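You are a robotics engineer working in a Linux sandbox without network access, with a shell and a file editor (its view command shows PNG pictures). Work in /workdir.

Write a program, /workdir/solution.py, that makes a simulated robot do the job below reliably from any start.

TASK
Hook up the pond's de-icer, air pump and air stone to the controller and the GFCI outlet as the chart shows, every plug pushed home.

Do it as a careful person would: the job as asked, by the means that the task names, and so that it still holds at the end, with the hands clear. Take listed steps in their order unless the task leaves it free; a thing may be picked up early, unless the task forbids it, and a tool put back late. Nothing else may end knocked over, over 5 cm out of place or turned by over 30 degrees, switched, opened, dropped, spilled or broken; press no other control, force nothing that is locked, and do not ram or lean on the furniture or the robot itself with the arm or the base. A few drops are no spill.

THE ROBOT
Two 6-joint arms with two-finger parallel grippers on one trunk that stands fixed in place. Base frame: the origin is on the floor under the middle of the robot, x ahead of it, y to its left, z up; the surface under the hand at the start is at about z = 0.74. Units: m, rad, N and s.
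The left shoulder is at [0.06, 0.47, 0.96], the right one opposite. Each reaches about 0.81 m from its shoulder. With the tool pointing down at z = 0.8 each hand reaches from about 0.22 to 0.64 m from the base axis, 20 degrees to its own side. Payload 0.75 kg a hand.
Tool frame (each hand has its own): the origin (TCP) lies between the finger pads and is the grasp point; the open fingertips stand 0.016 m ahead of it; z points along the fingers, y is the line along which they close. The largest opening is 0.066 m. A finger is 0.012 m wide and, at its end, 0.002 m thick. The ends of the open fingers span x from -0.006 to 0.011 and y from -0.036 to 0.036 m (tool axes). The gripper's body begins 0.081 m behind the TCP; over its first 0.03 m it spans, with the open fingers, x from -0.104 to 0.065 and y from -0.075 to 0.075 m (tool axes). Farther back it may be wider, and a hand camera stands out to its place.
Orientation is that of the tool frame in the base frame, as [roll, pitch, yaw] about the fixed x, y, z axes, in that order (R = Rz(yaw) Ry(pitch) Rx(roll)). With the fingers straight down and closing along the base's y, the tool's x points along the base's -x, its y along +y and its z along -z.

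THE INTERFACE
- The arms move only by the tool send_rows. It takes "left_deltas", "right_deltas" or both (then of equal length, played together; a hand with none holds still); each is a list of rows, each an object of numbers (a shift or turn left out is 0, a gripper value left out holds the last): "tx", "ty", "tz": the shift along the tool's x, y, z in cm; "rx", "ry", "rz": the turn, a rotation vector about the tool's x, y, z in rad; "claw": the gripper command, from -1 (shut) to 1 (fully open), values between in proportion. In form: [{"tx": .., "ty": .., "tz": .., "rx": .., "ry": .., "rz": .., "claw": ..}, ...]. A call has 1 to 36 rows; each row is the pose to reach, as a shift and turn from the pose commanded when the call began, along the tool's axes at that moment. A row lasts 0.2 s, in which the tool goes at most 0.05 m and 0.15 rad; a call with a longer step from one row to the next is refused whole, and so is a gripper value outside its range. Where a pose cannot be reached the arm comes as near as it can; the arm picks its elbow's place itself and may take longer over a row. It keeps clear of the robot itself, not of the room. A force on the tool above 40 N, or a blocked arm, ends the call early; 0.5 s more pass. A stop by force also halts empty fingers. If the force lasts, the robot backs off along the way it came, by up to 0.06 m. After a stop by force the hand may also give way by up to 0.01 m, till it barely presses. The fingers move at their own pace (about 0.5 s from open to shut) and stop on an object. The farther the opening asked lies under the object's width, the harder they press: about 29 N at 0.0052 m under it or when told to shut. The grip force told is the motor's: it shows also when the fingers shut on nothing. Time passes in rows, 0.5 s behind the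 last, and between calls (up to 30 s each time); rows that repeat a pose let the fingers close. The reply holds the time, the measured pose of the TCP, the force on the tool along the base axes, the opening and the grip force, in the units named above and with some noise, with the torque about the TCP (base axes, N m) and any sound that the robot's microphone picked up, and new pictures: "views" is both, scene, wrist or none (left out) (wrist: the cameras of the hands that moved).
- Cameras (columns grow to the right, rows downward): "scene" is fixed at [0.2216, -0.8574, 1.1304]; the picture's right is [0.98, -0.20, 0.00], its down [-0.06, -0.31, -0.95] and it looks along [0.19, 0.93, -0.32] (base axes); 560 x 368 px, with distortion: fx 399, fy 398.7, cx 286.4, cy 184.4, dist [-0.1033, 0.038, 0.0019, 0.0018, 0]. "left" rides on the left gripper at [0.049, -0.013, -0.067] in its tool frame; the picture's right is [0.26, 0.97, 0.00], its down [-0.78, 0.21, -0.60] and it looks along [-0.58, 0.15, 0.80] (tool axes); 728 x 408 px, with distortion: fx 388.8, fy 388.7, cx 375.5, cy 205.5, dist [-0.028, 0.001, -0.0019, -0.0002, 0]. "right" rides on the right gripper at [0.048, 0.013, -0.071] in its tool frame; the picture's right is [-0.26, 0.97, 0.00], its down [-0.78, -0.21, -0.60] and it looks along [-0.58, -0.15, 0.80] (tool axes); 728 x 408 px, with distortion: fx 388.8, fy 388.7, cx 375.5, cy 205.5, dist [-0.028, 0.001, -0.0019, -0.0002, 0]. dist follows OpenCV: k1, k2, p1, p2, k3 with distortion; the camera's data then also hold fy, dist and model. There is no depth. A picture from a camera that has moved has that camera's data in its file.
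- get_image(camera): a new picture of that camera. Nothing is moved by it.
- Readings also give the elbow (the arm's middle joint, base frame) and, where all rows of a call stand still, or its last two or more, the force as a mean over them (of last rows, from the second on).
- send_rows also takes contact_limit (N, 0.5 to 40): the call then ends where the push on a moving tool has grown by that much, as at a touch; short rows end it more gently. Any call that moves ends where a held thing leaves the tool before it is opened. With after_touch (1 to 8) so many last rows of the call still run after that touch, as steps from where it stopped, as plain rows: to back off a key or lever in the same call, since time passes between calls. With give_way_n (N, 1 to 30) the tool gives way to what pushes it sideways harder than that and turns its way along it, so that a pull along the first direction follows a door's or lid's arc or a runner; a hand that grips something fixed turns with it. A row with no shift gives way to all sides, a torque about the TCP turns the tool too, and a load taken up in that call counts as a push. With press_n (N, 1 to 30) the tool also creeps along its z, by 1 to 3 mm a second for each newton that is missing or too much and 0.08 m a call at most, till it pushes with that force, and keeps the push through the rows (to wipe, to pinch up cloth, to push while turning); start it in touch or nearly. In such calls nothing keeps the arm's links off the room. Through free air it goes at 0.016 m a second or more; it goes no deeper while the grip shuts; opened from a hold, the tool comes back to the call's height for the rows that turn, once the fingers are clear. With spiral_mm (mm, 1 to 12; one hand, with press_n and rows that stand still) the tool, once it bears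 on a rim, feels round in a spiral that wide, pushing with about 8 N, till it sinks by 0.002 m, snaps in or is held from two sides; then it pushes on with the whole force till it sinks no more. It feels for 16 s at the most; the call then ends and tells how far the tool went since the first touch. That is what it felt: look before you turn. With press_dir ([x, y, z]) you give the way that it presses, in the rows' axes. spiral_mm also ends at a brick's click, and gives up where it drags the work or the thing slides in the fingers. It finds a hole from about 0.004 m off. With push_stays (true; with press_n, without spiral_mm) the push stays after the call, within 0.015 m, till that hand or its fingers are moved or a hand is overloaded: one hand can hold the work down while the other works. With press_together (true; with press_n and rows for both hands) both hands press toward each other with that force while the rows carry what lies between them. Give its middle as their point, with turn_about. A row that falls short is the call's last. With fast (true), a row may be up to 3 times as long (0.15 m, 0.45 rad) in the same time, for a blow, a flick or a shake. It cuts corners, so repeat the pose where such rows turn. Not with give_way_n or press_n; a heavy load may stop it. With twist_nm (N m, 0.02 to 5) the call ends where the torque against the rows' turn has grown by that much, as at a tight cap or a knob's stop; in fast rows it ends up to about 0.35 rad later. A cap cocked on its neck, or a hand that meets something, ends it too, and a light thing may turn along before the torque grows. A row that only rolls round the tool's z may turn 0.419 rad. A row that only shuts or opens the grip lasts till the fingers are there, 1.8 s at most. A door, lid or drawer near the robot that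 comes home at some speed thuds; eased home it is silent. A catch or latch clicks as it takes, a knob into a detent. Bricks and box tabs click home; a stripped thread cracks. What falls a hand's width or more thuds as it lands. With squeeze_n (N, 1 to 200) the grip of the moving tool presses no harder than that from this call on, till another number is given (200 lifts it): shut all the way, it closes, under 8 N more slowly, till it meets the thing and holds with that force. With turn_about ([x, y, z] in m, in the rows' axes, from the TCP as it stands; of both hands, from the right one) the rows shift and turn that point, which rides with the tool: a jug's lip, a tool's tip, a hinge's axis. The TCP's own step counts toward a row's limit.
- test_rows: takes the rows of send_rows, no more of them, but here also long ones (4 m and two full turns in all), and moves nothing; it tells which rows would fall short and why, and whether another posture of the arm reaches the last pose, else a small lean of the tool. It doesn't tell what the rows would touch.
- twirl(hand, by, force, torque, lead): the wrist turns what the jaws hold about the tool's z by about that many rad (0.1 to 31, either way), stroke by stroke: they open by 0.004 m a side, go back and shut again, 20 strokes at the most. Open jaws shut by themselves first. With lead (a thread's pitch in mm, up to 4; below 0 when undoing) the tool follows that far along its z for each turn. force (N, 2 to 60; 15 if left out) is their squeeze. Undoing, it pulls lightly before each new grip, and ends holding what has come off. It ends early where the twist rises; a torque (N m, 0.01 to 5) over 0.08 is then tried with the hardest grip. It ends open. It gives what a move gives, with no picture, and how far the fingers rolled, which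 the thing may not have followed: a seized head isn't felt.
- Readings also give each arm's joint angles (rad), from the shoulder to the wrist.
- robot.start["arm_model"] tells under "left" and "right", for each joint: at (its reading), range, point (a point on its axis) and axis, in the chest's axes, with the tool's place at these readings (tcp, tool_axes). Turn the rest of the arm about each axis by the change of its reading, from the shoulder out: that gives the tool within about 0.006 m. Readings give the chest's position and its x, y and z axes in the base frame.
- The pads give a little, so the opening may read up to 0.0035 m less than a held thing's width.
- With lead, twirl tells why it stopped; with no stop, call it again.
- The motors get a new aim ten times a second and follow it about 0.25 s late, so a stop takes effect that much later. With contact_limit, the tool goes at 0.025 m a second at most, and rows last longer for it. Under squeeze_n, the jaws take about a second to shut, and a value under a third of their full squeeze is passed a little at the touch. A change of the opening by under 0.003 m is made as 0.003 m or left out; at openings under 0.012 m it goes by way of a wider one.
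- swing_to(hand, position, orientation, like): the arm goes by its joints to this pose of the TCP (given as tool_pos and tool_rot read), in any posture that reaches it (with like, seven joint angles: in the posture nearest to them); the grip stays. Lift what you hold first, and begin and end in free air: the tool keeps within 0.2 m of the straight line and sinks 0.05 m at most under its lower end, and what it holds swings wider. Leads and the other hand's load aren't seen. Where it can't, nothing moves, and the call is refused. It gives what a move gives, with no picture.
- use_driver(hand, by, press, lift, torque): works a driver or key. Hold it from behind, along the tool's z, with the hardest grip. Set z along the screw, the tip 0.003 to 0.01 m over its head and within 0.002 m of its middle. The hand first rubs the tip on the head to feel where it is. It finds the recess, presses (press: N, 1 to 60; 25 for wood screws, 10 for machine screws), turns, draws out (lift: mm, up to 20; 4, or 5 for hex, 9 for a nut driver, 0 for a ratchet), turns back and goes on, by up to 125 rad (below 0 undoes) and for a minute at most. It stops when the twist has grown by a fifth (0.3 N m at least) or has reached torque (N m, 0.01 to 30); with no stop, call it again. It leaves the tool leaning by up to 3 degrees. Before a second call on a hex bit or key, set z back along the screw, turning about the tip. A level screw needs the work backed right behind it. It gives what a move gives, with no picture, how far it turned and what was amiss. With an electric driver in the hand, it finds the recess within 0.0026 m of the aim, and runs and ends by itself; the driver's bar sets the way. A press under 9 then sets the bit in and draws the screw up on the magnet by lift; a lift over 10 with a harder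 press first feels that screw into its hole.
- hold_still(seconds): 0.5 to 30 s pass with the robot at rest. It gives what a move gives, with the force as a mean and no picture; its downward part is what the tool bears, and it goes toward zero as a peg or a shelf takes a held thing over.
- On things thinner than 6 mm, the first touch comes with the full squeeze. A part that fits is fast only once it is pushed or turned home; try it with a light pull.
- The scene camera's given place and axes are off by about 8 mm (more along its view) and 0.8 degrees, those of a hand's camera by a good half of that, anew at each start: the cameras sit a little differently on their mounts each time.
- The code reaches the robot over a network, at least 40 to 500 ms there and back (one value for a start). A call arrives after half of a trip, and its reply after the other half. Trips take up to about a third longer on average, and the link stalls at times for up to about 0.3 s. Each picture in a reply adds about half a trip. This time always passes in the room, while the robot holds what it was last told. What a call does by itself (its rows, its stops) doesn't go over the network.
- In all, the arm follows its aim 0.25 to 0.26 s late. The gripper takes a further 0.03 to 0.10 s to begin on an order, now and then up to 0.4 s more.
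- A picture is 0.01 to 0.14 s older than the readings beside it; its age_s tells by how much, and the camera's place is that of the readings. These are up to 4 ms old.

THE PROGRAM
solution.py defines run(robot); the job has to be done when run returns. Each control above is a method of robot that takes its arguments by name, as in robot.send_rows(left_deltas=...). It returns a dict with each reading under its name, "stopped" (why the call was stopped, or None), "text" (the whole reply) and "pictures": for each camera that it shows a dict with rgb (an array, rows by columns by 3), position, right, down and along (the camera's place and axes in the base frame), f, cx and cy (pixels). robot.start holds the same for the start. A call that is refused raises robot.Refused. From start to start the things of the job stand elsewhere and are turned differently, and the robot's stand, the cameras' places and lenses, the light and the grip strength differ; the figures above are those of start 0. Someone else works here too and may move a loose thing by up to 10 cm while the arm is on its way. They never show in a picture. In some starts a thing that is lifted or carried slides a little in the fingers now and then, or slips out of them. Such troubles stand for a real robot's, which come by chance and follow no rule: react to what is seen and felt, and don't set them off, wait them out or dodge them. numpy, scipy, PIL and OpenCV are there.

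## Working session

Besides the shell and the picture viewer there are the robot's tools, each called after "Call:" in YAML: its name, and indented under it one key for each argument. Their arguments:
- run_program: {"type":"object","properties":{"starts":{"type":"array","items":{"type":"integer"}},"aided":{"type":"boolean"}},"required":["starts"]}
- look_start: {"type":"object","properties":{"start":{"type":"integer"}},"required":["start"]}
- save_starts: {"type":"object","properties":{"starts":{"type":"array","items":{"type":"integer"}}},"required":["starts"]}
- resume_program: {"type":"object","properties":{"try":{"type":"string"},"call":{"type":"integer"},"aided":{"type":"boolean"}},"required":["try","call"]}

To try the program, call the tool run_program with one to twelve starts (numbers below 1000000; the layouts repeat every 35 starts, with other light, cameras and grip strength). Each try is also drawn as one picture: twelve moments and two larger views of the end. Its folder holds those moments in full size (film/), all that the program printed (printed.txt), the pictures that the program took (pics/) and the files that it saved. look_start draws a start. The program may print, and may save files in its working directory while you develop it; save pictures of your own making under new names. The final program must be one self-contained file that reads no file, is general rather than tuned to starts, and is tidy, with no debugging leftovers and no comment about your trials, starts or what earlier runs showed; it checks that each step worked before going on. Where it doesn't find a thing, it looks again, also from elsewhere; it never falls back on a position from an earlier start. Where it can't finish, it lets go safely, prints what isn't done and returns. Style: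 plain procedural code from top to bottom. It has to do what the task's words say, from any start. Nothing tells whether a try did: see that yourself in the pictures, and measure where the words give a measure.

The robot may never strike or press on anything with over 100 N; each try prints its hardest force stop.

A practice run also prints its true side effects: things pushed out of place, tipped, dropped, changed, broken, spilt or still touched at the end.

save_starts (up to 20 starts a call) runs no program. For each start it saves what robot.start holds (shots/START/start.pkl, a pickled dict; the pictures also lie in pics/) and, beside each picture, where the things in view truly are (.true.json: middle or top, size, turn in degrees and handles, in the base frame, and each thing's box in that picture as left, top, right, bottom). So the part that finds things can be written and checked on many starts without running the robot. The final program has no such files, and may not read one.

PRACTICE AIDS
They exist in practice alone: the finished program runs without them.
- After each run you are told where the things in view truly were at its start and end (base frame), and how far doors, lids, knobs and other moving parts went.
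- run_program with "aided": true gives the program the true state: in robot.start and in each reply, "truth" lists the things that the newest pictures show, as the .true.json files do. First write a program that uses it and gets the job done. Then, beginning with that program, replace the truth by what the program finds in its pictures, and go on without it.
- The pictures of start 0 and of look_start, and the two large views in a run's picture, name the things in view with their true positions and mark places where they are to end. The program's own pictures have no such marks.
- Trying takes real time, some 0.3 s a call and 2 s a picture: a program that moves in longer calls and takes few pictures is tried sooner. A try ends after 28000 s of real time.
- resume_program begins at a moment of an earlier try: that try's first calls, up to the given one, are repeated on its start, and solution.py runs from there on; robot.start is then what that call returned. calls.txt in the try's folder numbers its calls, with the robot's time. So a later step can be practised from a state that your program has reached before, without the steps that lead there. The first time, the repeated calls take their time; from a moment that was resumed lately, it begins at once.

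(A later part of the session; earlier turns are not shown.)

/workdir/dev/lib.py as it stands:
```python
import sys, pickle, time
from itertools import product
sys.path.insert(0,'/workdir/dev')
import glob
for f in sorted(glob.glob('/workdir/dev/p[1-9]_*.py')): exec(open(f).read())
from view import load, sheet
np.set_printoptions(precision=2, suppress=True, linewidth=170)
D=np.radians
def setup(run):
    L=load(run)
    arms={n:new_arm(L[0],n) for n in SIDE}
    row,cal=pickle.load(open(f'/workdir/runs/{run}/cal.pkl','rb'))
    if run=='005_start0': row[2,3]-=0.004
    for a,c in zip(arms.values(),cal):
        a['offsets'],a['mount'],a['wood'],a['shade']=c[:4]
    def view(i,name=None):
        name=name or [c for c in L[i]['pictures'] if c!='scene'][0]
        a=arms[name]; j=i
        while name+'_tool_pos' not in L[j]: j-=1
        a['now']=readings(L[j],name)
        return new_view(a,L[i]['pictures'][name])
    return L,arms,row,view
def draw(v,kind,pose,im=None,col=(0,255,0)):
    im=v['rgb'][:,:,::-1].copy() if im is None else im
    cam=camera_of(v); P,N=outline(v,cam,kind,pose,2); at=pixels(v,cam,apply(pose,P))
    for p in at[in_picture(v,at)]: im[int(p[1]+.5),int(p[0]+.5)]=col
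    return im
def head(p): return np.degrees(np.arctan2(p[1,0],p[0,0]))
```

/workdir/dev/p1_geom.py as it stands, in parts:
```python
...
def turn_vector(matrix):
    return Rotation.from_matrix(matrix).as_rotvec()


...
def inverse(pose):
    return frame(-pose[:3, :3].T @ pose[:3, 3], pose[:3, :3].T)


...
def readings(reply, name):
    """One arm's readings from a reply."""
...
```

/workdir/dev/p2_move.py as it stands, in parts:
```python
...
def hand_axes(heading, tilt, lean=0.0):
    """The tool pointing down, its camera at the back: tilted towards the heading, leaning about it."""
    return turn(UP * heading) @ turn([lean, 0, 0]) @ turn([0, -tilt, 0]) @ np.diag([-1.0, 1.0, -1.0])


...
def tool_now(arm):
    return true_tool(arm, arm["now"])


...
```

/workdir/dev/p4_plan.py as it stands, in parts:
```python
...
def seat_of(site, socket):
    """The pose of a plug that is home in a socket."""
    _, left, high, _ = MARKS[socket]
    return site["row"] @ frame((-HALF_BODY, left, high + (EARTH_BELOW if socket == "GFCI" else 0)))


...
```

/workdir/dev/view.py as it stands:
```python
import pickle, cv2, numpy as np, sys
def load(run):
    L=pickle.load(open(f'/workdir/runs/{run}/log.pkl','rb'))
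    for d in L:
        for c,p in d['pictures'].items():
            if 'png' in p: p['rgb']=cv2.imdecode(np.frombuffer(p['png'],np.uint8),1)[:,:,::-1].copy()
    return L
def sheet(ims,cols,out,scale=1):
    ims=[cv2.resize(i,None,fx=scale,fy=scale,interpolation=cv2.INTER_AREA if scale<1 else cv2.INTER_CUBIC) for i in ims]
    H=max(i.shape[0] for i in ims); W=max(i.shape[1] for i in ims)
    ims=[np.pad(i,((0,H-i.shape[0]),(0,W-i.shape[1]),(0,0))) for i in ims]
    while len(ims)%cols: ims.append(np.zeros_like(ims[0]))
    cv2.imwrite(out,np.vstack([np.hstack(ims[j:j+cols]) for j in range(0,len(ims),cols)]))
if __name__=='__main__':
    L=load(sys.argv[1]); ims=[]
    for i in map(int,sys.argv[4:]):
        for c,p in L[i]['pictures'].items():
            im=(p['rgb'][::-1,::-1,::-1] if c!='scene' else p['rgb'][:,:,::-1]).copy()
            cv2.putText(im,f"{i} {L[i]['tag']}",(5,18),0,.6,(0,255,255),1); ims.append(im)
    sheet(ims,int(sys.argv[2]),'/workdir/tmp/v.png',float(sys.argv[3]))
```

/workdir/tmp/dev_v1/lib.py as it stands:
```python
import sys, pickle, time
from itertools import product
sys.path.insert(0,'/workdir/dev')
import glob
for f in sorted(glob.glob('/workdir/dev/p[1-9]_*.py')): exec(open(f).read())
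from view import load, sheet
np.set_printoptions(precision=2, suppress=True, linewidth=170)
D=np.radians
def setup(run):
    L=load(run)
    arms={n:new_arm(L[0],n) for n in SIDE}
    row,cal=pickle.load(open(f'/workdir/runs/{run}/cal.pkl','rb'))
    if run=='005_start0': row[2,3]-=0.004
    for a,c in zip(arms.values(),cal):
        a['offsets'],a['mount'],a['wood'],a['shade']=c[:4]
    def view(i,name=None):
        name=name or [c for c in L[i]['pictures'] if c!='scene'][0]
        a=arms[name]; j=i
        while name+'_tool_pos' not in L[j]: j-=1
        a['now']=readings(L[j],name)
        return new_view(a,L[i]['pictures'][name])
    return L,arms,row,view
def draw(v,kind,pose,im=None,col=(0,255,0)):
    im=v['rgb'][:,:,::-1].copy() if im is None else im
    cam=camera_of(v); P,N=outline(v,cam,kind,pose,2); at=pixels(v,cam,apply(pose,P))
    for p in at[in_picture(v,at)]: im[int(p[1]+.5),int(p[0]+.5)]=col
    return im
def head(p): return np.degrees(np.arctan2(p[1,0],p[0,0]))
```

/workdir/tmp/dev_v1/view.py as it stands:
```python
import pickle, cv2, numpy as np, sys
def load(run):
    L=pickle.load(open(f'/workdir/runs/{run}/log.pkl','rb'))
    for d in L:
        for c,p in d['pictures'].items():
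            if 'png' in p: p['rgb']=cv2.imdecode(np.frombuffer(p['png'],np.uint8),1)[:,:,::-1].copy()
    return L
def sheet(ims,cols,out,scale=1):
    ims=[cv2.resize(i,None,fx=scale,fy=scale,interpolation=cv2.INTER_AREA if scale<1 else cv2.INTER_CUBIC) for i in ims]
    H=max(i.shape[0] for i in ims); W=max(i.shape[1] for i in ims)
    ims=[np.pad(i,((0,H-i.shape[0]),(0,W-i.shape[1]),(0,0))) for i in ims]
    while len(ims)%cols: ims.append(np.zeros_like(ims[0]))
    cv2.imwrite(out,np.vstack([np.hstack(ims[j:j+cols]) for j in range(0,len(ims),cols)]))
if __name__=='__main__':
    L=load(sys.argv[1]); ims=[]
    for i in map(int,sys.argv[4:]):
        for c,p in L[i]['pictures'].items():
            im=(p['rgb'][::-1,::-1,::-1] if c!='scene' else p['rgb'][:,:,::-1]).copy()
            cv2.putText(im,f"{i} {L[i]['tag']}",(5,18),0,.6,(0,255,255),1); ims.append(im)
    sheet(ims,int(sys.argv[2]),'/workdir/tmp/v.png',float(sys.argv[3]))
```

View /workdir/tmp/v.png

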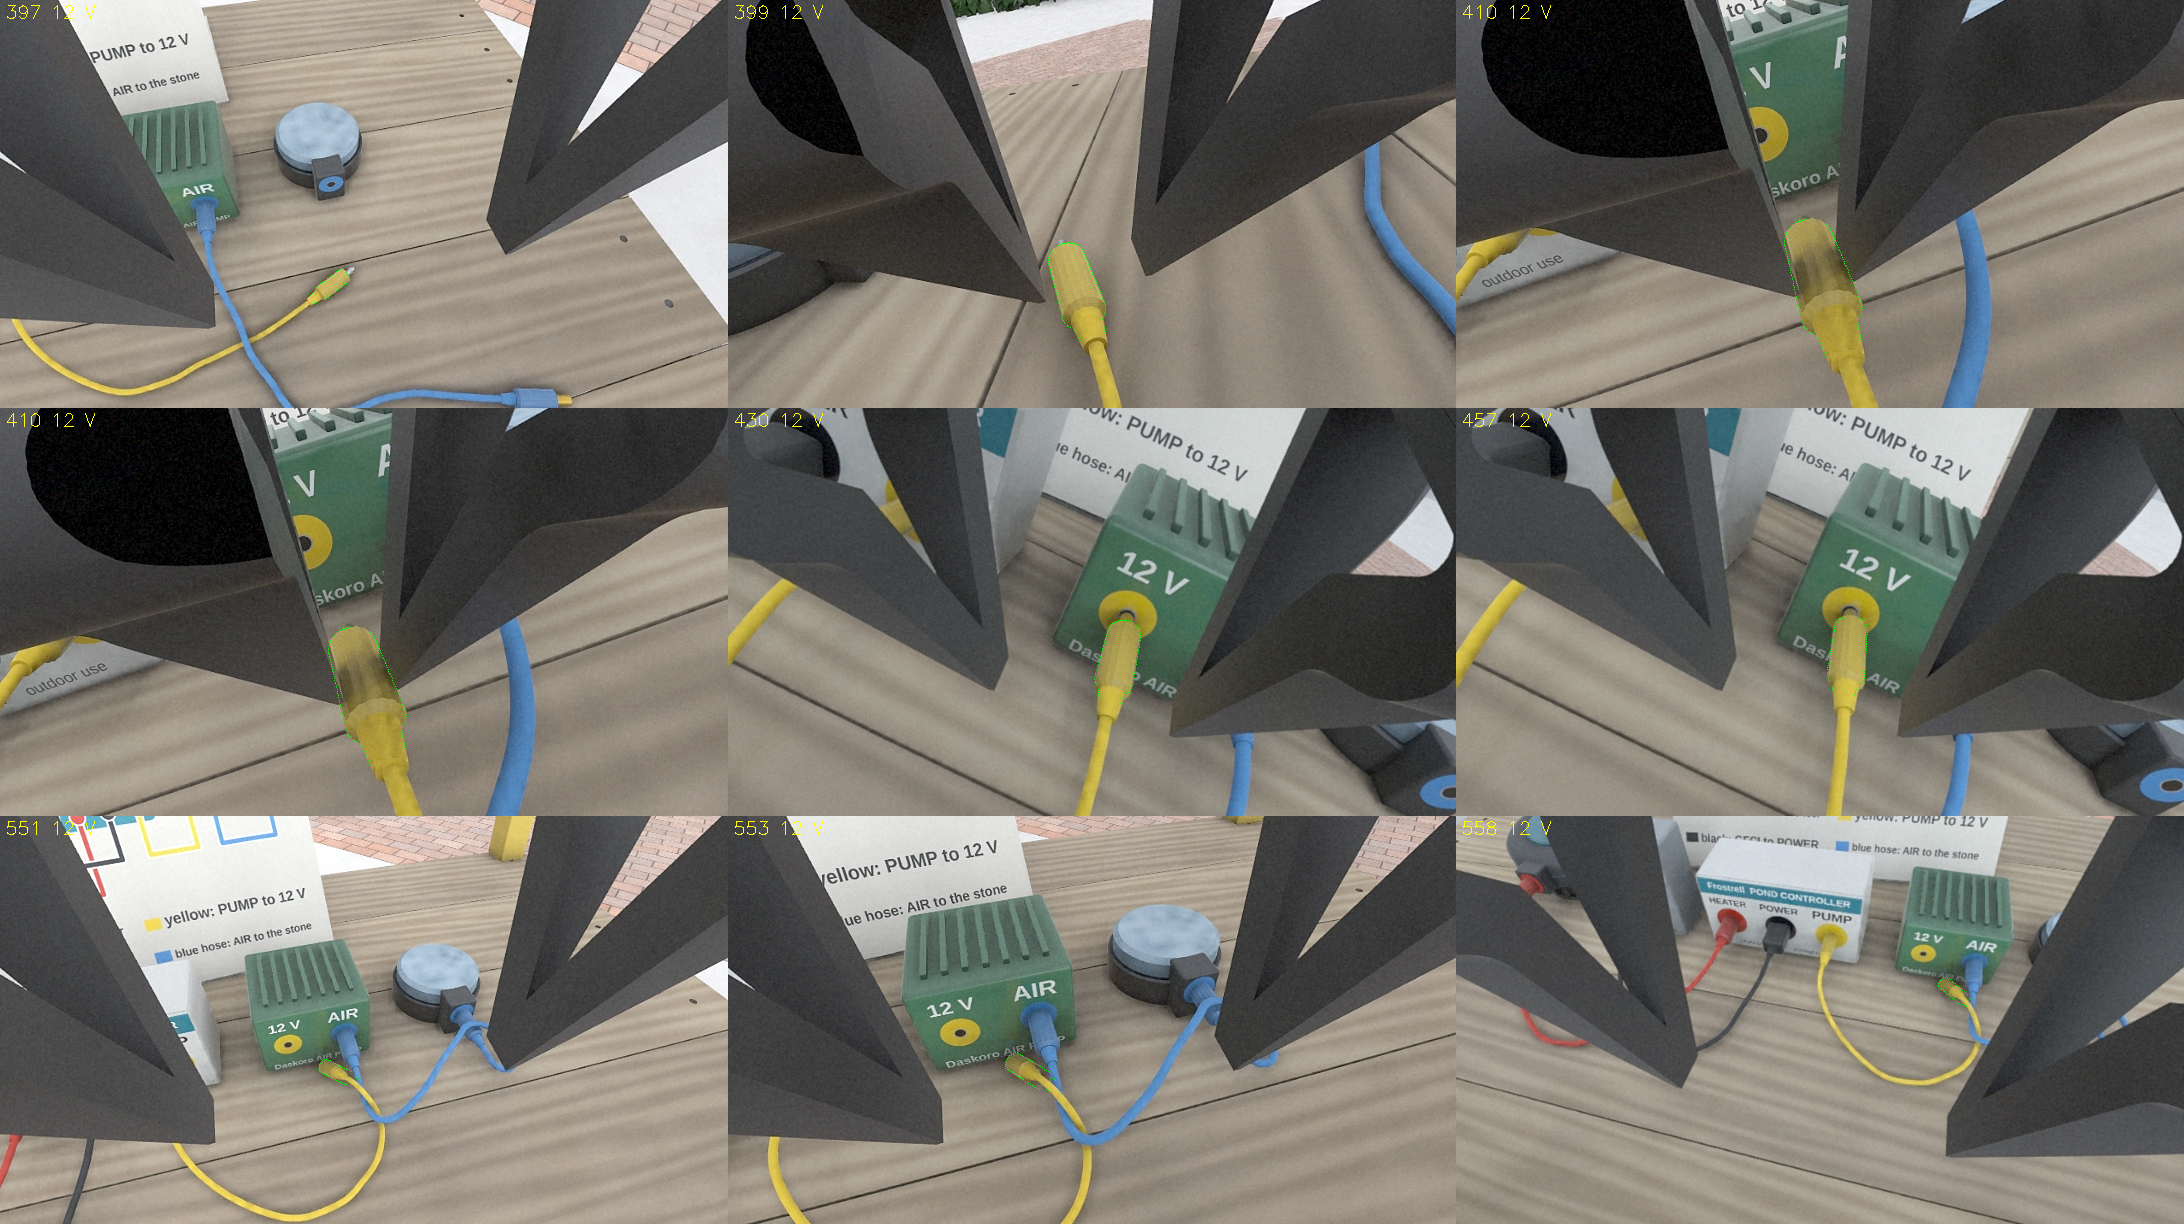

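```bash
cd /workdir; for s in 3 4 5; do echo "#### $s"; grep -v -E "creep|in hand|sees |grip 0|aim |hover|loose" runs/012_start$s/notes.txt | cut -c1-180 | awk '{print}' | grep -v -E "NOT picked" | head -95; done
```

```text
#### 3
  43 cal [503.2  48.8 735.9] h-0 p0.0 [19, 20] [(array([-0.8, -0. ,  0.7,  2.6, -0.8,  1.7]), array([ 44.5,  -7. , -68.4])), (array([-0.7,  0.2,  0.5,  1.5,  0.2,  2.2]), array([ 4
  43 == PUMP t=62.7
  45   direct 5.1 right tilt20 lean0 along-3 c0.0
  75   drive 2:-5.9 4:-5.4 6:-4.8 end (-4.8,-0.0,-0.3) F (-8.5,-4.5,2.1) 
  80   drive 8:-4.3 10:-3.9 12:-3.6 14:-1.4 14:0.7 end (0.7,-0.4,-0.3) F (-20.2,-6.7,0.5) SNAP
  84 == POWER t=131.6
  88   direct 5.0 left tilt20 lean10 along-3 c0.7
 117   drive 2:-10.4 4:-10.3 6:-10.4 end (-10.4,-0.3,-0.7) F (-11.2,5.9,2.2) 
 133   drive 2:-10.5 4:-9.8 6:-8.9 end (-8.9,0.3,-0.4) F (-9.2,2.8,0.5) 
 138   drive 8:-6.9 8:-6.6 10:-6.5 12:-5.7 14:-5.1 end (-5.1,0.3,-0.6) F (-19.1,6.2,-1.3) 
 143   gap POWER 5.0 0.57(-4.0,0.0,0.0) share0.57
 162    !! {'stopped': 'stopped in row 2 (left hand): the force on the tool passed its limit at 40 N (the readings are from after the stop); the commanded pose is now the measured 
 162   drive 8:-6.9 10:-6.9 12:-6.7 14:-6.5 16:-6.2 18:-6.1 20:-6.0 22:-6.0 24:-5.8 26:-5.7 28:-5.6 30:-5.8 end (-5.8,-2.9,-0.7) F (-2.2,2.0,1.6) 
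 170   gap POWER 4.6 0.65(-5.0,0.0,0.0) share0.59
 184   drive 8:-5.7 10:-5.7 12:-5.7 14:-5.5 16:-5.5 18:-5.4 20:-1.7 end (-1.7,-0.6,-0.1) F (-19.9,2.9,0.3) SNAP
 188 == AIR t=272.1
 191   direct 3.3 right tilt20 lean-5 along-3 c0.1
 223   drive 2:-8.7 4:-6.9 4:-6.7 6:-6.1 end (-6.1,-0.1,-1.1) F (-11.5,-2.9,1.1) 
 227   drive 8:-5.8 10:-5.3 12:-4.6 14:-4.3 end (-4.3,-0.3,-1.4) F (-19.2,-4.8,2.0) 
 232   gap AIR 5.4 0.63(-8.0,0.0,0.0) share0.89
 248   drive 8:-7.5 10:-7.3 12:-7.3 14:-7.3 16:-7.2 18:-7.1 20:-7.2 22:-7.0 24:-2.7 end (-2.7,-0.7,0.9) F (-26.4,-1.5,0.6) SNAP
 252 == HEATER t=358.3
 255   direct 3.8 left tilt20 lean0 along-3 c0.0
 286   drive 2:-8.3 4:-7.7 6:-7.3 end (-7.3,0.0,0.1) F (-9.8,4.1,1.2) 
 291   drive 8:-6.0 8:-5.2 10:-4.4 12:-4.2 14:-3.4 end (-3.4,-0.6,-0.1) F (-17.0,3.1,1.9) 
 297   gap HEATER 3.0 0.41(-5.0,0.0,0.0) share0.46
 313   drive 8:-5.7 10:-5.6 12:-5.6 14:-5.6 16:-5.6 18:-5.6 20:-5.4 22:-5.2 24:-0.9 end (-0.9,-1.0,1.1) F (-25.7,3.4,2.0) SNAP
 317 == GFCI t=445.5
 320   direct 3.0 left tilt20 lean0 along-3 c0.0
 352   drive 2:-11.4 4:-10.9 6:-10.4 end (-10.4,0.1,-0.1) F (-11.4,3.0,-1.3) 
 358   drive 8:-9.6 10:-8.5 10:-7.9 12:-7.0 14:-5.8 14:-5.1 end (-5.1,0.3,-0.3) F (-19.6,3.4,-1.7) 
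 363   gap GFCI 5.3 0.91(-4.0,0.0,0.0) share0.87
 377   drive 8:-7.3 10:-7.2 12:-7.2 14:-6.8 16:-6.6 18:-3.7 18:-2.1 end (-2.1,0.2,1.1) F (-23.9,4.2,3.1) SNAP
 381 == de-icer t=527.1
 384   direct 1.5 left tilt20 lean0 along-3 c0.0
 416   drive 2:-7.0 4:-5.4 4:-5.3 6:-5.4 end (-5.4,0.6,-0.9) F (-13.1,2.6,2.8) 
 420   drive 8:-5.2 10:-5.0 12:-4.7 14:-4.3 end (-4.3,0.8,-0.8) F (-20.4,2.3,-0.2) 
 425   gap de-icer 5.1 0.58(-8.0,0.0,0.0) share0.65
 439   drive 8:-6.7 10:-6.5 12:-6.3 14:-5.8 16:-5.6 18:-5.4 20:-1.4 end (-1.4,-0.1,1.4) F (-28.3,1.1,3.4) SNAP
 443 == 12 V t=608.2
 447   direct 3.7 right tilt20 lean0 along-3 c0.0
 476   drive 2:-6.9 4:-6.4 6:-5.7 end (-5.7,0.0,0.0) F (-12.8,-5.7,1.9) 
 480   drive 8:-5.1 10:-4.7 12:-4.1 14:-3.6 end (-3.6,-0.3,0.0) F (-21.2,-5.8,0.3) 
 485   gap 12 V 3.3 0.56(-7.0,0.0,0.0) share0.54
 497   drive 8:-4.6 10:-4.5 12:-4.5 14:-4.5 16:-1.4 end (-1.4,-0.1,0.4) F (-16.2,-1.3,-0.1) SNAP
 501 == stone t=685.0
 510   direct 2.9 right tilt20 lean-15 along-3 c0.8
 541   drive 2:-10.7 2:-9.5 2:-9.1 4:-8.0 4:-7.6 6:-6.4 6:-5.7 end (-5.7,-0.2,-0.9) F (-14.0,-3.1,2.8) 
 545   drive 8:-5.1 10:-4.9 12:-3.4 12:-1.2 end (-1.2,-0.3,-0.0) F (-17.0,-2.6,2.1) SNAP
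 553   gap de-icer -0.4 0.53(-1.0,0.0,0.0) share0.54
 556   gap GFCI -1.1 0.94(2.0,0.0,0.0) share0.98
 559   gap HEATER None 0.39(-1.0,0.0,0.0) share0.41
 562   gap POWER -0.1 0.60(-0.0,0.0,0.0) share0.52
 566   gap PUMP None 0.39(-3.0,0.0,0.0) share0.41
 569   gap 12 V 2.5 0.53(-3.0,0.0,0.0) share0.59
 572   gap AIR -0.1 0.56(-3.0,0.0,0.0) share0.69
 575   gap stone 2.2 0.54(-2.0,0.0,0.0) share0.74
 575 == PUMP t=791.7
 583   direct inf None
 583   rest inf None None
 583 => FAILED PUMP
 583 == HEATER t=806.6
 601 => FAILED HEATER
 603   gap de-icer -0.5 0.51(-2.0,0.0,0.0) share0.53
 606   gap GFCI -1.3 0.91(2.0,0.0,0.0) share0.97
 609   gap POWER 0.1 0.61(-2.0,0.0,0.0) share0.51
 613   gap 12 V -1.1 0.53(-6.0,0.0,0.0) share0.57
 616   gap AIR 2.1 0.56(-3.0,0.0,0.0) share0.68
 619   gap stone 2.5 0.55(-3.0,0.0,0.0) share0.76
 621 cpu 35
#### 4
  44 cal [501.9 -46.5 741.3] h1 p0.0 [14, 30] [(array([ 0.9, -0.1,  0.1, -3.3,  1.6,  0.8]), array([ 42. , -16.9, -68.5])), (array([ 1.7, -0.2,  0.2, -3.2, -0.7, -4.9]), array([ 46
  44 == PUMP t=55.6
  46   direct 4.7 right tilt20 lean-15 along-3 c1.0
  76   drive 2:-5.8 4:-5.6 6:-5.3 end (-5.3,0.3,-0.1) F (-10.6,-5.2,0.7) 
  81   drive 8:-4.9 10:-4.3 12:-3.5 14:-1.6 14:0.3 end (0.3,0.3,-0.2) F (-21.0,-6.1,0.9) SNAP
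  85 == POWER t=119.2
  89   direct inf left tilt-10 lean5 along-3 c7.2
  89   rest 7.8 left tilt15 lean10 along-3 c1.0 [325.6  71.5 750.3] h41 p0.0
 112   put down
 117   direct 4.5 right tilt20 lean0 along-3 c0.1
 144   drive 2:-12.5 4:-12.4 6:-12.0 end (-12.0,0.8,0.2) F (-9.1,-0.6,5.1) 
 162   drive 2:-12.8 4:-10.9 4:-10.8 6:-9.8 6:-8.5 6:-8.5 end (-8.5,0.1,0.2) F (-13.9,-7.3,2.2) 
 166   drive 8:-8.4 10:-8.1 12:-7.3 14:-7.2 end (-7.2,0.5,0.6) F (-18.9,-6.1,3.2) 
 171   gap POWER 6.9 0.67(-9.0,0.0,0.0) share0.70
 184   drive 8:-9.0 10:-9.0 12:-8.5 14:-8.2 16:-6.7 16:-3.2 end (-3.2,0.2,1.4) F (-17.6,-4.9,1.1) SNAP
 188 == AIR t=246.4
 191   direct 2.3 right tilt20 lean0 along-3 c0.0
 224   drive 2:-8.2 4:-7.4 6:-6.4 6:-5.9 end (-5.9,0.2,-0.3) F (-12.2,-2.7,2.9) 
 228   drive 8:-5.5 10:-4.8 12:-4.5 14:-4.0 end (-4.0,0.5,-0.3) F (-22.1,-4.6,1.9) 
 234   gap AIR 4.7 0.64(-7.0,0.0,0.0) share0.89
 248   drive 8:-5.7 10:-5.7 12:-5.6 14:-5.5 16:-5.3 18:-3.0 18:-1.2 end (-1.2,0.7,1.1) F (-24.5,-4.4,1.0) SNAP
 252 == HEATER t=320.4
 255   direct 5.8 right tilt25 lean-10 along-3 c0.6
 283   drive 2:-11.4 4:-11.3 6:-11.4 end (-11.4,0.5,-1.9) F (-8.1,-1.2,5.1) 
 301   drive 2:-8.1 2:-7.6 4:-6.9 6:-6.2 end (-6.2,0.0,-0.1) F (-12.6,-7.5,2.4) 
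 306   drive 8:-5.7 10:-4.7 10:-4.6 12:-4.4 14:-4.0 end (-4.0,0.4,-0.0) F (-19.8,-5.9,2.8) 
 313   gap HEATER 3.6 0.44(-6.0,0.0,0.0) share0.49
 330    !! {'stopped': 'stopped in row 2 (left hand): the force on the tool passed its limit at 40 N (the readings are from after the stop); the commanded pose is now the measured 
 330   drive 8:-6.2 10:-6.2 12:-6.2 14:-6.0 16:-6.0 18:-5.9 20:-5.8 22:-5.4 24:-5.3 26:-5.9 end (-5.9,-2.3,-0.7) F (0.1,-1.0,2.5) 
 338   gap HEATER 4.1 0.45(-7.0,0.0,0.0) share0.55
 357    !! {'stopped': 'stopped in row 2 (left hand): the force on the tool passed its limit at 42 N (the readings are from after the stop); the commanded pose is now the measured 
 357   drive 8:-6.3 10:-6.2 12:-6.2 14:-6.0 16:-6.1 18:-6.0 20:-5.3 22:-5.1 24:-5.1 26:-4.8 28:-4.8 30:-5.4 end (-5.4,-3.1,-0.2) F (0.1,-1.2,1.8) 
 365   gap HEATER 3.1 0.43(-6.0,0.0,0.0) share0.46
 383    !! {'stopped': 'stopped in row 2 (left hand): the force on the tool passed its limit at 41 N (the readings are from after the stop); the commanded pose is now the measured 
 383   drive 8:-5.3 10:-4.8 12:-4.8 14:-4.5 16:-4.5 18:-4.3 20:-3.9 22:-4.0 24:-3.8 26:-3.5 28:-4.2 end (-4.2,-2.2,0.4) F (-0.5,1.0,2.6) 
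 391   gap HEATER 2.2 0.44(-4.0,0.0,0.0) share0.45
 408    !! {'stopped': 'stopped in row 2 (left hand): the force on the tool passed its limit at 40 N (the readings are from after the stop); the commanded pose is now the measured 
 408   drive 8:-4.3 10:-4.3 12:-4.3 14:-4.1 16:-3.9 18:-3.6 20:-3.5 22:-3.3 24:-3.2 26:-4.0 end (-4.0,-2.1,-0.8) F (0.3,0.5,1.6) 
 416   gap HEATER None 0.39(-4.0,0.0,0.0) share0.46
 416 => FAILED HEATER
 416 == GFCI t=524.6
 419   direct 4.0 left tilt20 lean0 along-3 c0.0
 453   drive 2:-12.0 4:-10.4 4:-10.3 6:-8.3 6:-7.3 6:-6.6 end (-6.6,-0.2,0.2) F (-13.4,6.1,0.4) 
 459   drive 8:-5.5 8:-5.3 10:-4.4 12:-3.9 14:-2.0 14:0.4 end (0.4,0.3,-0.3) F (-19.6,5.0,0.2) SNAP
 463 == de-icer t=578.5
 466   direct 2.2 left tilt20 lean0 along-3 c0.0
 498   drive 2:-4.8 4:-4.3 6:-4.0 end (-4.0,-0.1,0.2) F (-9.7,1.3,-0.2) 
 502   drive 8:-3.4 10:-3.0 12:-2.4 14:-1.9 end (-1.9,0.2,-0.2) F (-21.3,2.1,-0.4) 
 508   gap de-icer 2.6 0.57(-4.0,0.0,0.0) share0.54
 519   drive 8:-4.3 10:-3.6 12:-1.5 12:0.1 end (0.1,-0.1,0.2) F (-15.6,1.9,-0.1) SNAP
 523 == 12 V t=645.3
 527   direct 2.7 right tilt20 lean0 along-3 c0.0
 557   drive 2:-6.5 4:-6.4 6:-5.6 end (-5.6,-0.1,-0.0) F (-12.6,-4.0,0.9) 
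 561   drive 8:-4.9 10:-4.6 12:-3.8 14:-3.6 end (-3.6,0.2,-0.2) F (-19.8,-4.2,1.2) 
 566   gap 12 V 3.5 0.60(-10.0,0.0,0.0) share0.53
 579   drive 8:-4.3 10:-4.4 12:-4.4 14:-4.1 16:-2.2 16:-0.4 end (-0.4,0.2,0.3) F (-23.0,-4.7,1.0) SNAP
 583 == stone t=713.6
 588   direct 2.0 right tilt15 lean-10 along-3 c0.7
 618   drive 2:-10.4 4:-10.0 6:-9.7 end (-9.7,0.1,-1.3) F (-7.7,-0.7,-3.7) 
 623   drive 8:-9.4 10:-9.0 12:-6.6 12:-6.5 14:-6.4 end (-6.4,0.1,0.2) F (-19.7,-1.0,-0.8) 
 629   gap stone 7.8 0.73(-9.0,0.0,0.0) share1.00
 646   drive 8:-8.8 10:-8.7 12:-8.5 14:-8.3 16:-8.2 18:-8.1 20:-8.1 22:-8.1 24:-8.0 26:-1.2 end (-1.2,0.8,2.1) F (-27.1,-1.6,2.8) SNAP
 654   gap de-icer None 0.50(-0.0,0.0,0.0) share0.36
 657   gap GFCI 0.0 0.93(2.0,0.0,0.0) share0.90
 661   gap POWER 0.0 0.57(-1.0,0.0,0.0) share0.61
 664   gap PUMP None 0.42(-4.0,0.0,0.0) share0.35
 667   gap 12 V -0.5 0.55(-7.0,0.0,0.0) share0.51
 670   gap AIR -0.4 0.54(-3.0,0.0,0.0) share0.68
 673   gap stone 1.4 0.54(-4.0,0.0,0.0) share0.73
 673 == PUMP t=823.7
 678   direct 5.0 right tilt25 lean5 along-3 c1.3
 683   direct inf None
 683   rest inf None None
 683 => FAILED PUMP
 683 == HEATER t=836.7
 722   direct inf None
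 722   rest inf None None
 722 => FAILED HEATER
 722 == de-icer t=889.8
 753 => FAILED de-icer
 756   gap GFCI 0.0 0.93(2.0,0.0,0.0) share0.83
 760   gap POWER 0.1 0.59(-1.0,0.0,0.0) share0.60
 763   gap 12 V -0.5 0.55(-7.0,0.0,0.0) share0.47
 766   gap AIR 0.1 0.55(-3.0,0.0,0.0) share0.67
 769   gap stone 2.9 0.53(-3.0,0.0,0.0) share0.71
 771 cpu 47
#### 5
  43 cal [509.3   4.8 740.6] h1 p0.0 [19, 23] [(array([ 0.1,  0. , -0.1, -1.7,  0.1,  0.1]), array([ 51.5, -12.4, -70.3])), (array([ 0.9, -0.3,  0.2, -0.7, -2.9,  2.8]), array([ 42
  43 == PUMP t=54.6
  45   direct 5.0 right tilt20 lean-10 along-3 c0.8
  76   drive 2:-6.4 4:-6.2 6:-5.6 end (-5.6,0.9,-0.4) F (-11.9,-6.2,3.6) 
  81   drive 8:-5.5 10:-4.5 10:-4.3 12:-4.3 14:-3.9 end (-3.9,1.7,-0.5) F (-14.9,-0.7,0.5) 
  86   gap PUMP None 0.38(-6.0,0.0,0.0) share0.45
  89   direct inf None
  89   rest inf None None
  89 => FAILED PUMP
  89 == POWER t=121.6
  92   direct 7.6 left tilt25 lean15 along-3 c1.9
 121   drive 2:-12.5 4:-12.2 6:-12.2 end (-12.2,-0.7,-1.7) F (-14.1,8.4,3.4) 
 137   drive 2:-12.0 4:-12.0 6:-12.0 end (-12.0,-0.6,-2.1) F (-4.9,-3.3,5.2) 
 154   drive 2:-12.1 4:-10.4 4:-9.9 6:-8.1 6:-7.4 end (-7.4,0.2,-0.8) F (-13.7,8.6,1.6) 
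 158   drive 8:-7.2 10:-6.3 12:-5.7 14:-1.9 end (-1.9,-0.1,-1.0) F (-7.3,-9.8,5.7) SNAP
 162 == HEATER t=206.9
 165   direct 4.2 left tilt20 lean0 along-3 c0.0
 197   drive 2:-9.0 4:-8.7 6:-7.7 6:-6.5 6:-6.3 end (-6.3,-0.2,-0.0) F (-11.4,6.3,1.2) 
 201   drive 8:-6.1 10:-5.9 12:-5.6 14:-5.2 end (-5.2,-0.1,0.1) F (-18.1,4.5,-0.9) 
 207   gap HEATER None 0.40(-5.0,0.0,0.0) share0.46
 210   direct inf None
 210   rest inf None None
 210 => FAILED HEATER
 210 == AIR t=261.9
 213   direct 2.8 right tilt20 lean0 along-3 c0.0
 242   drive 2:-12.8 4:-12.7 6:-12.5 end (-12.5,0.8,-0.3) F (-13.2,-5.4,3.1) 
 259   drive 2:-12.1 4:-12.1 6:-10.5 6:-9.5 end (-9.5,0.8,-0.5) F (-11.9,-4.1,0.3) 
 264   drive 8:-7.5 8:-7.0 10:-6.5 12:-6.2 14:-5.9 end (-5.9,1.3,-0.4) F (-20.0,-4.1,2.0) 
 269   gap AIR 6.6 0.67(-8.0,0.0,0.0) share0.87
 288   drive 8:-6.4 10:-6.4 12:-6.3 14:-6.4 16:-6.4 18:-6.3 20:-6.3 22:-6.2 24:-5.8 26:-5.6 28:-5.4 30:-0.7 end (-0.7,1.8,0.5) F (-33.2,-2.5,1.6) SNAP
 292 == GFCI t=356.3
 296   direct 3.5 left tilt20 lean0 along-3 c0.0
 330   drive 2:-10.5 2:-10.3 4:-9.6 6:-8.4 6:-7.5 end (-7.5,0.2,0.0) F (-11.4,4.6,0.9) 
 335   drive 8:-6.3 8:-6.0 10:-5.0 12:-4.5 14:-3.9 end (-3.9,-0.1,-0.3) F (-19.9,4.2,2.3) 
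 340   gap GFCI 4.5 0.92(-2.0,0.0,0.0) share0.99
 354   drive 8:-5.5 10:-5.5 12:-5.4 14:-5.3 16:-5.3 18:-5.0 20:-1.3 end (-1.3,0.1,0.8) F (-24.0,0.7,1.5) SNAP
 358 == de-icer t=431.7
 363   direct 1.7 left tilt20 lean0 along-3 c0.0
 394   drive 2:-5.1 4:-4.3 6:-3.5 end (-3.5,0.2,-0.5) F (-13.9,2.5,1.6) 
 398   drive 8:-3.5 10:-3.2 12:-2.5 14:-2.2 end (-2.2,0.1,-0.6) F (-24.0,4.2,3.4) 
 404   gap de-icer 2.9 0.55(-6.0,0.0,0.0) share0.54
 417   drive 8:-4.1 10:-4.1 12:-4.1 14:-3.9 16:-3.2 18:-0.2 end (-0.2,-0.9,0.2) F (-22.7,1.9,-0.8) SNAP
 421 == 12 V t=505.3
 429   direct 3.3 right tilt20 lean0 along-3 c0.0
 457   drive 2:-8.5 4:-7.7 6:-6.7 6:-6.6 end (-6.6,0.6,-0.2) F (-11.2,-4.5,0.7) 
 461   drive 8:-6.1 10:-5.8 12:-5.5 14:-5.1 end (-5.1,1.2,0.0) F (-18.5,-5.3,-0.2) 
 466   gap 12 V 5.3 0.70(-7.0,0.0,0.0) share0.72
 482   drive 8:-6.7 10:-6.6 12:-6.6 14:-6.5 16:-5.7 18:-5.5 20:-5.2 22:-4.3 24:-1.3 end (-1.3,2.6,2.0) F (-26.6,-2.9,-1.8) SNAP
 486 == stone t=580.6
 489   direct 1.7 right tilt20 lean0 along-3 c0.0
 518   drive 2:-12.2 4:-11.9 6:-11.8 end (-11.8,0.5,-0.6) F (-16.7,-3.6,5.7) 
 534   drive 2:-13.3 4:-12.9 6:-12.5 end (-12.5,0.8,-0.5) F (-13.8,-0.8,5.1) 
 552   drive 2:-8.6 4:-7.9 6:-7.1 end (-7.1,0.3,-0.3) F (-12.0,-1.6,-1.3) 
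 557   drive 8:-6.5 10:-6.2 12:-5.2 14:-3.2 14:-1.3 end (-1.3,0.6,-0.5) F (-19.1,-2.6,-2.8) SNAP
 565   gap de-icer -0.9 0.50(-1.0,0.0,0.0) share0.53
 568   gap GFCI 0.0 0.95(2.0,0.0,0.0) share0.98
 571   gap POWER 1.0 0.59(-2.0,0.0,0.0) share0.60
 575   gap 12 V 3.8 0.56(-3.0,0.0,0.0) share0.47
 578   gap AIR 1.4 0.59(-4.0,0.0,0.0) share0.71
 581   gap stone 1.4 0.56(-3.0,0.0,0.0) share0.64
 581 == PUMP t=688.9
 584   direct inf None
 584   rest inf None None
 584 => FAILED PUMP
 584 == HEATER t=692.8
 587   direct inf None
 587   rest inf None None
 587 => FAILED HEATER
 587 == 12 V t=700.0
 590   gap 12 V -1.0 0.55(-2.0,0.0,0.0) share0.46
 594   gap de-icer -1.4 0.51(-1.0,0.0,0.0) share0.47
 597   gap GFCI -0.3 0.96(1.0,0.0,0.0) share0.97
 600   gap POWER 0.9 0.58(-1.0,0.0,0.0) share0.60
 604   gap 12 V -0.1 0.53(-4.0,0.0,0.0) share0.53
 607   gap AIR 0.4 0.59(-4.0,0.0,0.0) share0.67
 610   gap stone 2.0 0.55(-2.0,0.0,0.0) share0.73
 612 cpu 34
```

```bash
cd /workdir; cat > dev/pushes.py <<'E'
# pushes.py RUN socket from to : tool pose in seat frame + force
import sys; sys.path.insert(0,'/workdir/dev')
from lib import *
run,socket=sys.argv[1:3]; L,arms,row,view=setup(run); site={'row':row}
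seat=seat_of(site,socket)
for i in range(int(sys.argv[3]),int(sys.argv[4])+1):
    d=L[i]
    if d['call']!='send_rows': print(i,d['call']); continue
    n='left' if 'left_deltas' in d['args'] else 'right'; a=arms[n]; a['now']=readings(d,n)
    t=inverse(seat)@tool_now(a)
    print(i,n,'tcp',(t[:3,3]*1e3).round(1),'axes',np.degrees(turn_vector(t[:3,:3]@hand_axes(0,0).T)).round(1),'F',np.round(row[:3,:3].T@a['now']['force'],1),'w',a['now']['width'],d.get('heard') or '',(d.get('stopped') or '')[:30])
E
OMP_NUM_THREADS=1 python dev/pushes.py 012_start4 HEATER 300 358; OMP_NUM_THREADS=1 python dev/pushes.py 012_start3 POWER 148 186
```

```text
300 right tcp [-10.7  -2.6  13.9] axes [ 10.2 -21.3  -1. ] F [-7.5 -4.   0.6] w 0.0167  
301 right tcp [-9.9 -2.4 13.7] axes [ 10.  -21.3  -1.1] F [-12.7  -7.4   2.4] w 0.0167  
302 right tcp [-9.5 -2.2 13.9] axes [ 10.1 -21.3  -1.2] F [-16.5  -9.4   1.7] w 0.0167  
303 right tcp [-8.4 -2.  13.9] axes [ 10.2 -21.2  -1.6] F [-14.6  -4.7   3.2] w 0.0167  
304 right tcp [-8.3 -1.9 13.9] axes [ 10.2 -21.2  -1.7] F [-17.   -8.9   3.3] w 0.0167  
305 right tcp [-8.1 -1.9 13.9] axes [ 10.2 -21.3  -1.5] F [-19.1  -9.3   2.5] w 0.0167  
306 right tcp [-7.7 -2.1 13.9] axes [ 10.2 -21.3  -1.5] F [-19.9  -5.7   2.8] w 0.0167  
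307 right tcp [-8.  -2.  13.8] axes [ 10.2 -21.2  -1.6] F [-3.2 -2.1  5. ] w 0.0167  
308 right tcp [-7.3 -1.6 13.8] axes [ 10.3 -21.4  -1.2] F [-0.6  0.9  1.1] w 0.0265  
309 right tcp [-29.8 -15.8  49.9] axes [  8.9 -20.2  -1. ] F [ 6.2  7.6 -2.8] w 0.0265  
310 right tcp [-34.4 -21.6  86.1] axes [  6.7 -18.4  -0.9] F [ 0.2  0.3 -3.6] w 0.0265  
311 right tcp [-194.5 -506.2  261.1] axes [ 0.2  7.3 -0.7] F [-0.1 -0.1 -3. ] w 0.0656  
312 left tcp [-56.    1.5  36.3] axes [  0.6 -19.4  -0. ] F [ 1.3 -1.5  2.3] w 0.0439  
313 get_image
314 left tcp [-49.5   3.5  -2.1] axes [  1.1 -19.1  -0.3] F [-3.6  6.4  2.6] w 0.0279  
315 left tcp [-42.9   3.   -2.7] axes [  0.9 -19.3  -0.3] F [-4.5  7.8  0.4] w 0.0279  
316 left tcp [-35.5  -0.5   5.5] axes [  0.3 -19.8  -0.1] F [-4.7  6.3  1. ] w 0.0279  
317 left tcp [-32.6  -0.7   6. ] axes [  0.1 -20.   -0.1] F [-4.8  7.5  1.1] w 0.0279  
318 left tcp [-28.8   0.1   6.9] axes [  0.1 -20.   -0.1] F [-5.   7.8  1.2] w 0.0279  
319 left tcp [-27.2  -0.8   5.8] axes [  0.1 -20.   -0.1] F [-6.1  7.9  0.7] w 0.0279  
320 left tcp [-28.1  -1.5   5.8] axes [ -0.  -19.9   0.1] F [-3.5  3.7  3.6] w 0.0068  
321 left tcp [-27.8  -1.1   5.1] axes [ -0.1 -19.9   0.2] F [-8.9 -2.5  3.7] w 0.0068  
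322 left tcp [-27.8  -0.9   5. ] axes [  0.  -19.9   0.2] F [-13.8   3.9   3. ] w 0.0068  
323 left tcp [-27.8  -0.7   5. ] axes [ -0.1 -19.9   0.2] F [-18.6   8.4   0.2] w 0.0068  
324 left tcp [-27.6  -0.7   4.9] axes [ -0.1 -19.9   0.2] F [-16.3   1.2   2.6] w 0.0068  
325 left tcp [-27.6  -0.6   4.9] axes [ -0.1 -19.9   0.2] F [-23.3   7.8   2.6] w 0.0068  
326 left tcp [-27.5  -0.6   4.9] axes [ -0.  -19.8   0.1] F [-21.2   5.1   3. ] w 0.0068  
327 left tcp [-27.4  -0.9   5. ] axes [ -0.1 -20.   -0.1] F [-21.7   6.5   0.9] w 0.0068  
328 left tcp [-27.   -1.2   5.9] axes [  0.  -19.9  -0.8] F [-24.8  10.6   1.6] w 0.0068  
329 left tcp [-26.9  -1.2   5.8] axes [  0.1 -19.9  -1.1] F [-28.3  15.4   1.2] w 0.0068  
330 left tcp [-27.5  -2.2   6. ] axes [  0.2 -19.8  -1.4] F [ 0.1 -1.   2.5] w 0.0068  stopped in row 2 (left hand): 
331 left tcp [-27.6  -2.2   5.5] axes [ -0.  -19.8  -0.4] F [ 4.4 -6.4 -0.9] w 0.0068  
332 left tcp [-26.   -1.9   5.8] axes [ -0.4 -20.   -0. ] F [ 4.7 -7.8 -2.6] w 0.0218  
333 left tcp [-43.4   0.1  56.6] axes [  0.1 -20.   -0.1] F [ 5.7 -8.4 -1.9] w 0.0218  
334 left tcp [-45.4   3.9 100.8] axes [  1.2 -19.5  -0.4] F [-0.2 -0.6 -2.3] w 0.0218  
335 left tcp [-182.1  495.7  263.2] axes [-1.3  6.2 -0.8] F [ 0.2 -0.2 -2.4] w 0.0656  
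336 swing_to
337 left tcp [-56.5   1.6  35.2] axes [  0.7 -19.3  -0.3] F [-1.3  1.5  0.5] w 0.0439  
338 get_image
339 left tcp [-50.    4.3  -2.5] axes [  0.9 -18.9  -0.4] F [-4.6  5.9  1.4] w 0.0275  
340 left tcp [-43.9   4.   -3.2] axes [  0.8 -19.2  -0.4] F [-4.8  6.9  1.4] w 0.0275  
341 left tcp [-36.6  -0.8   5. ] axes [  0.4 -20.    0.2] F [-5.   8.2  0.7] w 0.0275  
342 left tcp [-32.4   2.1   5.3] axes [  0.4 -20.    0.2] F [-5.1  4.9  1.9] w 0.0275  
343 left tcp [-29.2  -0.4   6.3] axes [  0.2 -20.1   0.1] F [-5.6  7.5  0.9] w 0.0275  
344 left tcp [-26.8  -0.1   6.4] axes [  0.3 -20.1   0.1] F [-5.1  6.5  1.7] w 0.0275  
345 left tcp [-28.1  -1.5   5.6] axes [  0.1 -20.1   0. ] F [ 1.3 -1.5  3. ] w 0.0068  
346 left tcp [-27.9  -0.6   6.3] axes [  0.1 -19.7  -0.2] F [-12.3   1.6   0.4] w 0.0068  
347 left tcp [-27.8  -0.7   6.2] axes [  0.1 -19.7   0.1] F [-14.8   3.2   2.6] w 0.0068  
348 left tcp [-27.8  -0.6   6.1] axes [  0.1 -19.7   0.1] F [-19.4   7.2   1.7] w 0.0068  
349 left tcp [-27.6  -0.9   5.6] axes [ -0.  -19.7   0.1] F [-14.   -0.9   2.9] w 0.0068  
350 left tcp [-27.7  -0.6   5.6] axes [ -0.  -19.7  -0. ] F [-22.4   7.   -0.1] w 0.0068  
351 left tcp [-27.6  -0.6   5.7] axes [ -0.  -19.8  -0.3] F [-21.2   5.5   0.9] w 0.0068  
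352 left tcp [-27.   -1.1   6.8] axes [ -0.1 -19.8  -0.5] F [-26.4  13.    1.2] w 0.0068  
353 left tcp [-26.7  -1.2   7.1] axes [  0.1 -19.8  -0.8] F [-25.7  12.9   0.4] w 0.0068  
354 left tcp [-26.7  -1.1   7.3] axes [  0.3 -19.7  -1.5] F [-33.   20.8   0.9] w 0.0068  
355 left tcp [-26.4  -1.3   7.3] axes [  0.3 -19.8  -1.6] F [-28.5  14.7   1.6] w 0.0068  
356 left tcp [-26.4  -1.3   6.9] axes [  0.4 -19.7  -2.2] F [-32.6  21.2   1.6] w 0.0068  
357 left tcp [-27.   -2.    6.5] axes [  0.5 -19.6  -2.4] F [ 0.1 -1.2  1.8] w 0.0068  stopped in row 2 (left hand): 
358 left tcp [-27.2  -1.8   6.1] axes [ -0.3 -20.1  -0.4] F [ 2.9 -7.8 -0.7] w 0.0068  
148 left tcp [-29.7   0.    8.3] axes [ -0.2 -20.1  -0.2] F [-4.6  5.7  0.6] w 0.0277  
149 left tcp [-27.6  -0.4   7.8] axes [ -0.3 -20.2  -0.2] F [-4.3  5.5  0.1] w 0.0277  
150 left tcp [-28.6  -1.5   7.1] axes [ -0.2 -20.1  -0.4] F [-3.9  4.5  1.6] w 0.0065  
151 left tcp [-28.6  -1.6   6.6] axes [  0.  -19.8   0.1] F [-14.2   8.2   1.8] w 0.0065  
152 left tcp [-28.6  -1.7   6.5] axes [  0.  -19.8   0. ] F [-15.5   6.2   3. ] w 0.0065  
153 left tcp [-28.4  -1.8   6.3] axes [  0.  -19.8   0.3] F [-18.7   6.9   3. ] w 0.0065  
154 left tcp [-28.1  -2.2   6.2] axes [ -0.2 -19.9   0.3] F [-17.    2.9   1.5] w 0.0065  
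155 left tcp [-27.8  -2.5   6. ] axes [ -0.3 -20.    0.3] F [-17.7   0.6   3.6] w 0.0068  
156 left tcp [-27.7  -2.4   6. ] axes [ -0.3 -19.9   0.2] F [-25.3   6.8   1.9] w 0.0065  
157 left tcp [-27.6  -2.5   6. ] axes [ -0.1 -19.9   0.1] F [-25.6   6.1   1.7] w 0.0068  
158 left tcp [-27.7  -2.6   6.1] axes [ -0.1 -19.8  -0.3] F [-29.8  11.5   2. ] w 0.0068  
159 left tcp [-27.5  -2.7   6.4] axes [  0.  -19.8  -0.4] F [-29.1  11.9   1.7] w 0.0068  
160 left tcp [-27.3  -2.6   6.6] axes [  0.2 -19.9  -0.6] F [-32.   14.9  -0.5] w 0.0068  
161 left tcp [-27.2  -2.7   6.6] axes [  0.2 -19.9  -0.9] F [-30.9  13.4   1. ] w 0.0068  
162 left tcp [-27.4  -2.6   6.5] axes [  0.3 -19.7  -1.5] F [-2.2  2.   1.6] w 0.0068  stopped in row 2 (left hand): 
163 left tcp [-27.6  -2.7   6.5] axes [  0.3 -20.1  -0.1] F [-2.6  1.8 -2. ] w 0.0065  
164 left tcp [-27.   -3.8   6.9] axes [  0.  -20.3  -0.1] F [-2.1  0.4 -2. ] w 0.0216  
165 left tcp [-45.7  -3.7  56.9] axes [  0.6 -20.3  -0.4] F [ 4.2 -4.9 -2.2] w 0.0216  
166 left tcp [-46.2  -2.4 106.5] axes [  1.4 -19.7  -0.8] F [ 0.6 -1.3 -3.6] w 0.0216  
167 left tcp [-189.7  454.4  267.6] axes [-1.   5.9 -0.2] F [ 0.9  0.  -2.4] w 0.0659  
168 swing_to
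169 left tcp [-56.6   1.2  37.5] axes [  0.4 -19.6   0. ] F [ 0.2 -0.3  2.1] w 0.0439  
170 get_image
171 left tcp [-49.8   4.3   0.2] axes [  1.1 -19.2  -0.1] F [-3.8  5.1  1.9] w 0.0281  
172 left tcp [-44.8   3.3  -0.4] axes [  1.  -19.5  -0. ] F [-3.4  4.6  2. ] w 0.0281  
173 left tcp [-35.7   1.1   6.1] axes [  0.1 -19.8   0.2] F [-4.2  4.4  2.1] w 0.0281  
174 left tcp [-31.4  -0.3   7.1] axes [ -0.1 -20.   -0.5] F [-4.7  5.9  1. ] w 0.0281  
175 left tcp [-29.4  -0.6   7.5] axes [ -0.1 -20.   -0.5] F [-5.1  5.6  1.8] w 0.0281  
176 left tcp [-27.5  -1.2   8. ] axes [ -0.1 -20.   -0.4] F [-4.9  5.3  1.5] w 0.0281  
177 left tcp [-27.4  -1.1   7.9] axes [ -0.1 -20.   -0.5] F [-3.1  3.6  1.3] w 0.0068  
178 left tcp [-27.3  -1.3   7.7] axes [ -0.1 -20.   -0.3] F [-14.9   6.7   2.8] w 0.0068  
179 left tcp [-27.3  -1.4   7.6] axes [ -0.1 -20.   -0.3] F [-16.2   5.6   1.2] w 0.0068  
180 left tcp [-27.3  -1.5   7.5] axes [  0.2 -19.7  -0.1] F [-18.7   6.8   2.4] w 0.0068  
181 left tcp [-27.1  -1.8   7.5] axes [  0.  -19.7  -0. ] F [-18.2   4.7   2.6] w 0.0068  
182 left tcp [-27.1  -1.8   7.4] axes [  0.  -19.7   0.1] F [-18.8   1.2   1.8] w 0.0068  
183 left tcp [-27.   -1.9   7.3] axes [  0.  -19.7   0.1] F [-21.3   1.6   1.4] w 0.0068  
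184 left tcp [-23.3  -0.8   7.4] axes [ -0.  -20.2  -0.5] F [-19.9   2.9   0.3] w 0.0068 snap 
185 left tcp [-22.9  -0.8   8.9] axes [  0.1 -20.1  -0.5] F [-26.2   9.2   0.6] w 0.0068  
186 left tcp [-23.   -0.9   8.9] axes [  0.1 -20.   -0.4] F [-2.7  1.5  5.3] w 0.0068  
```

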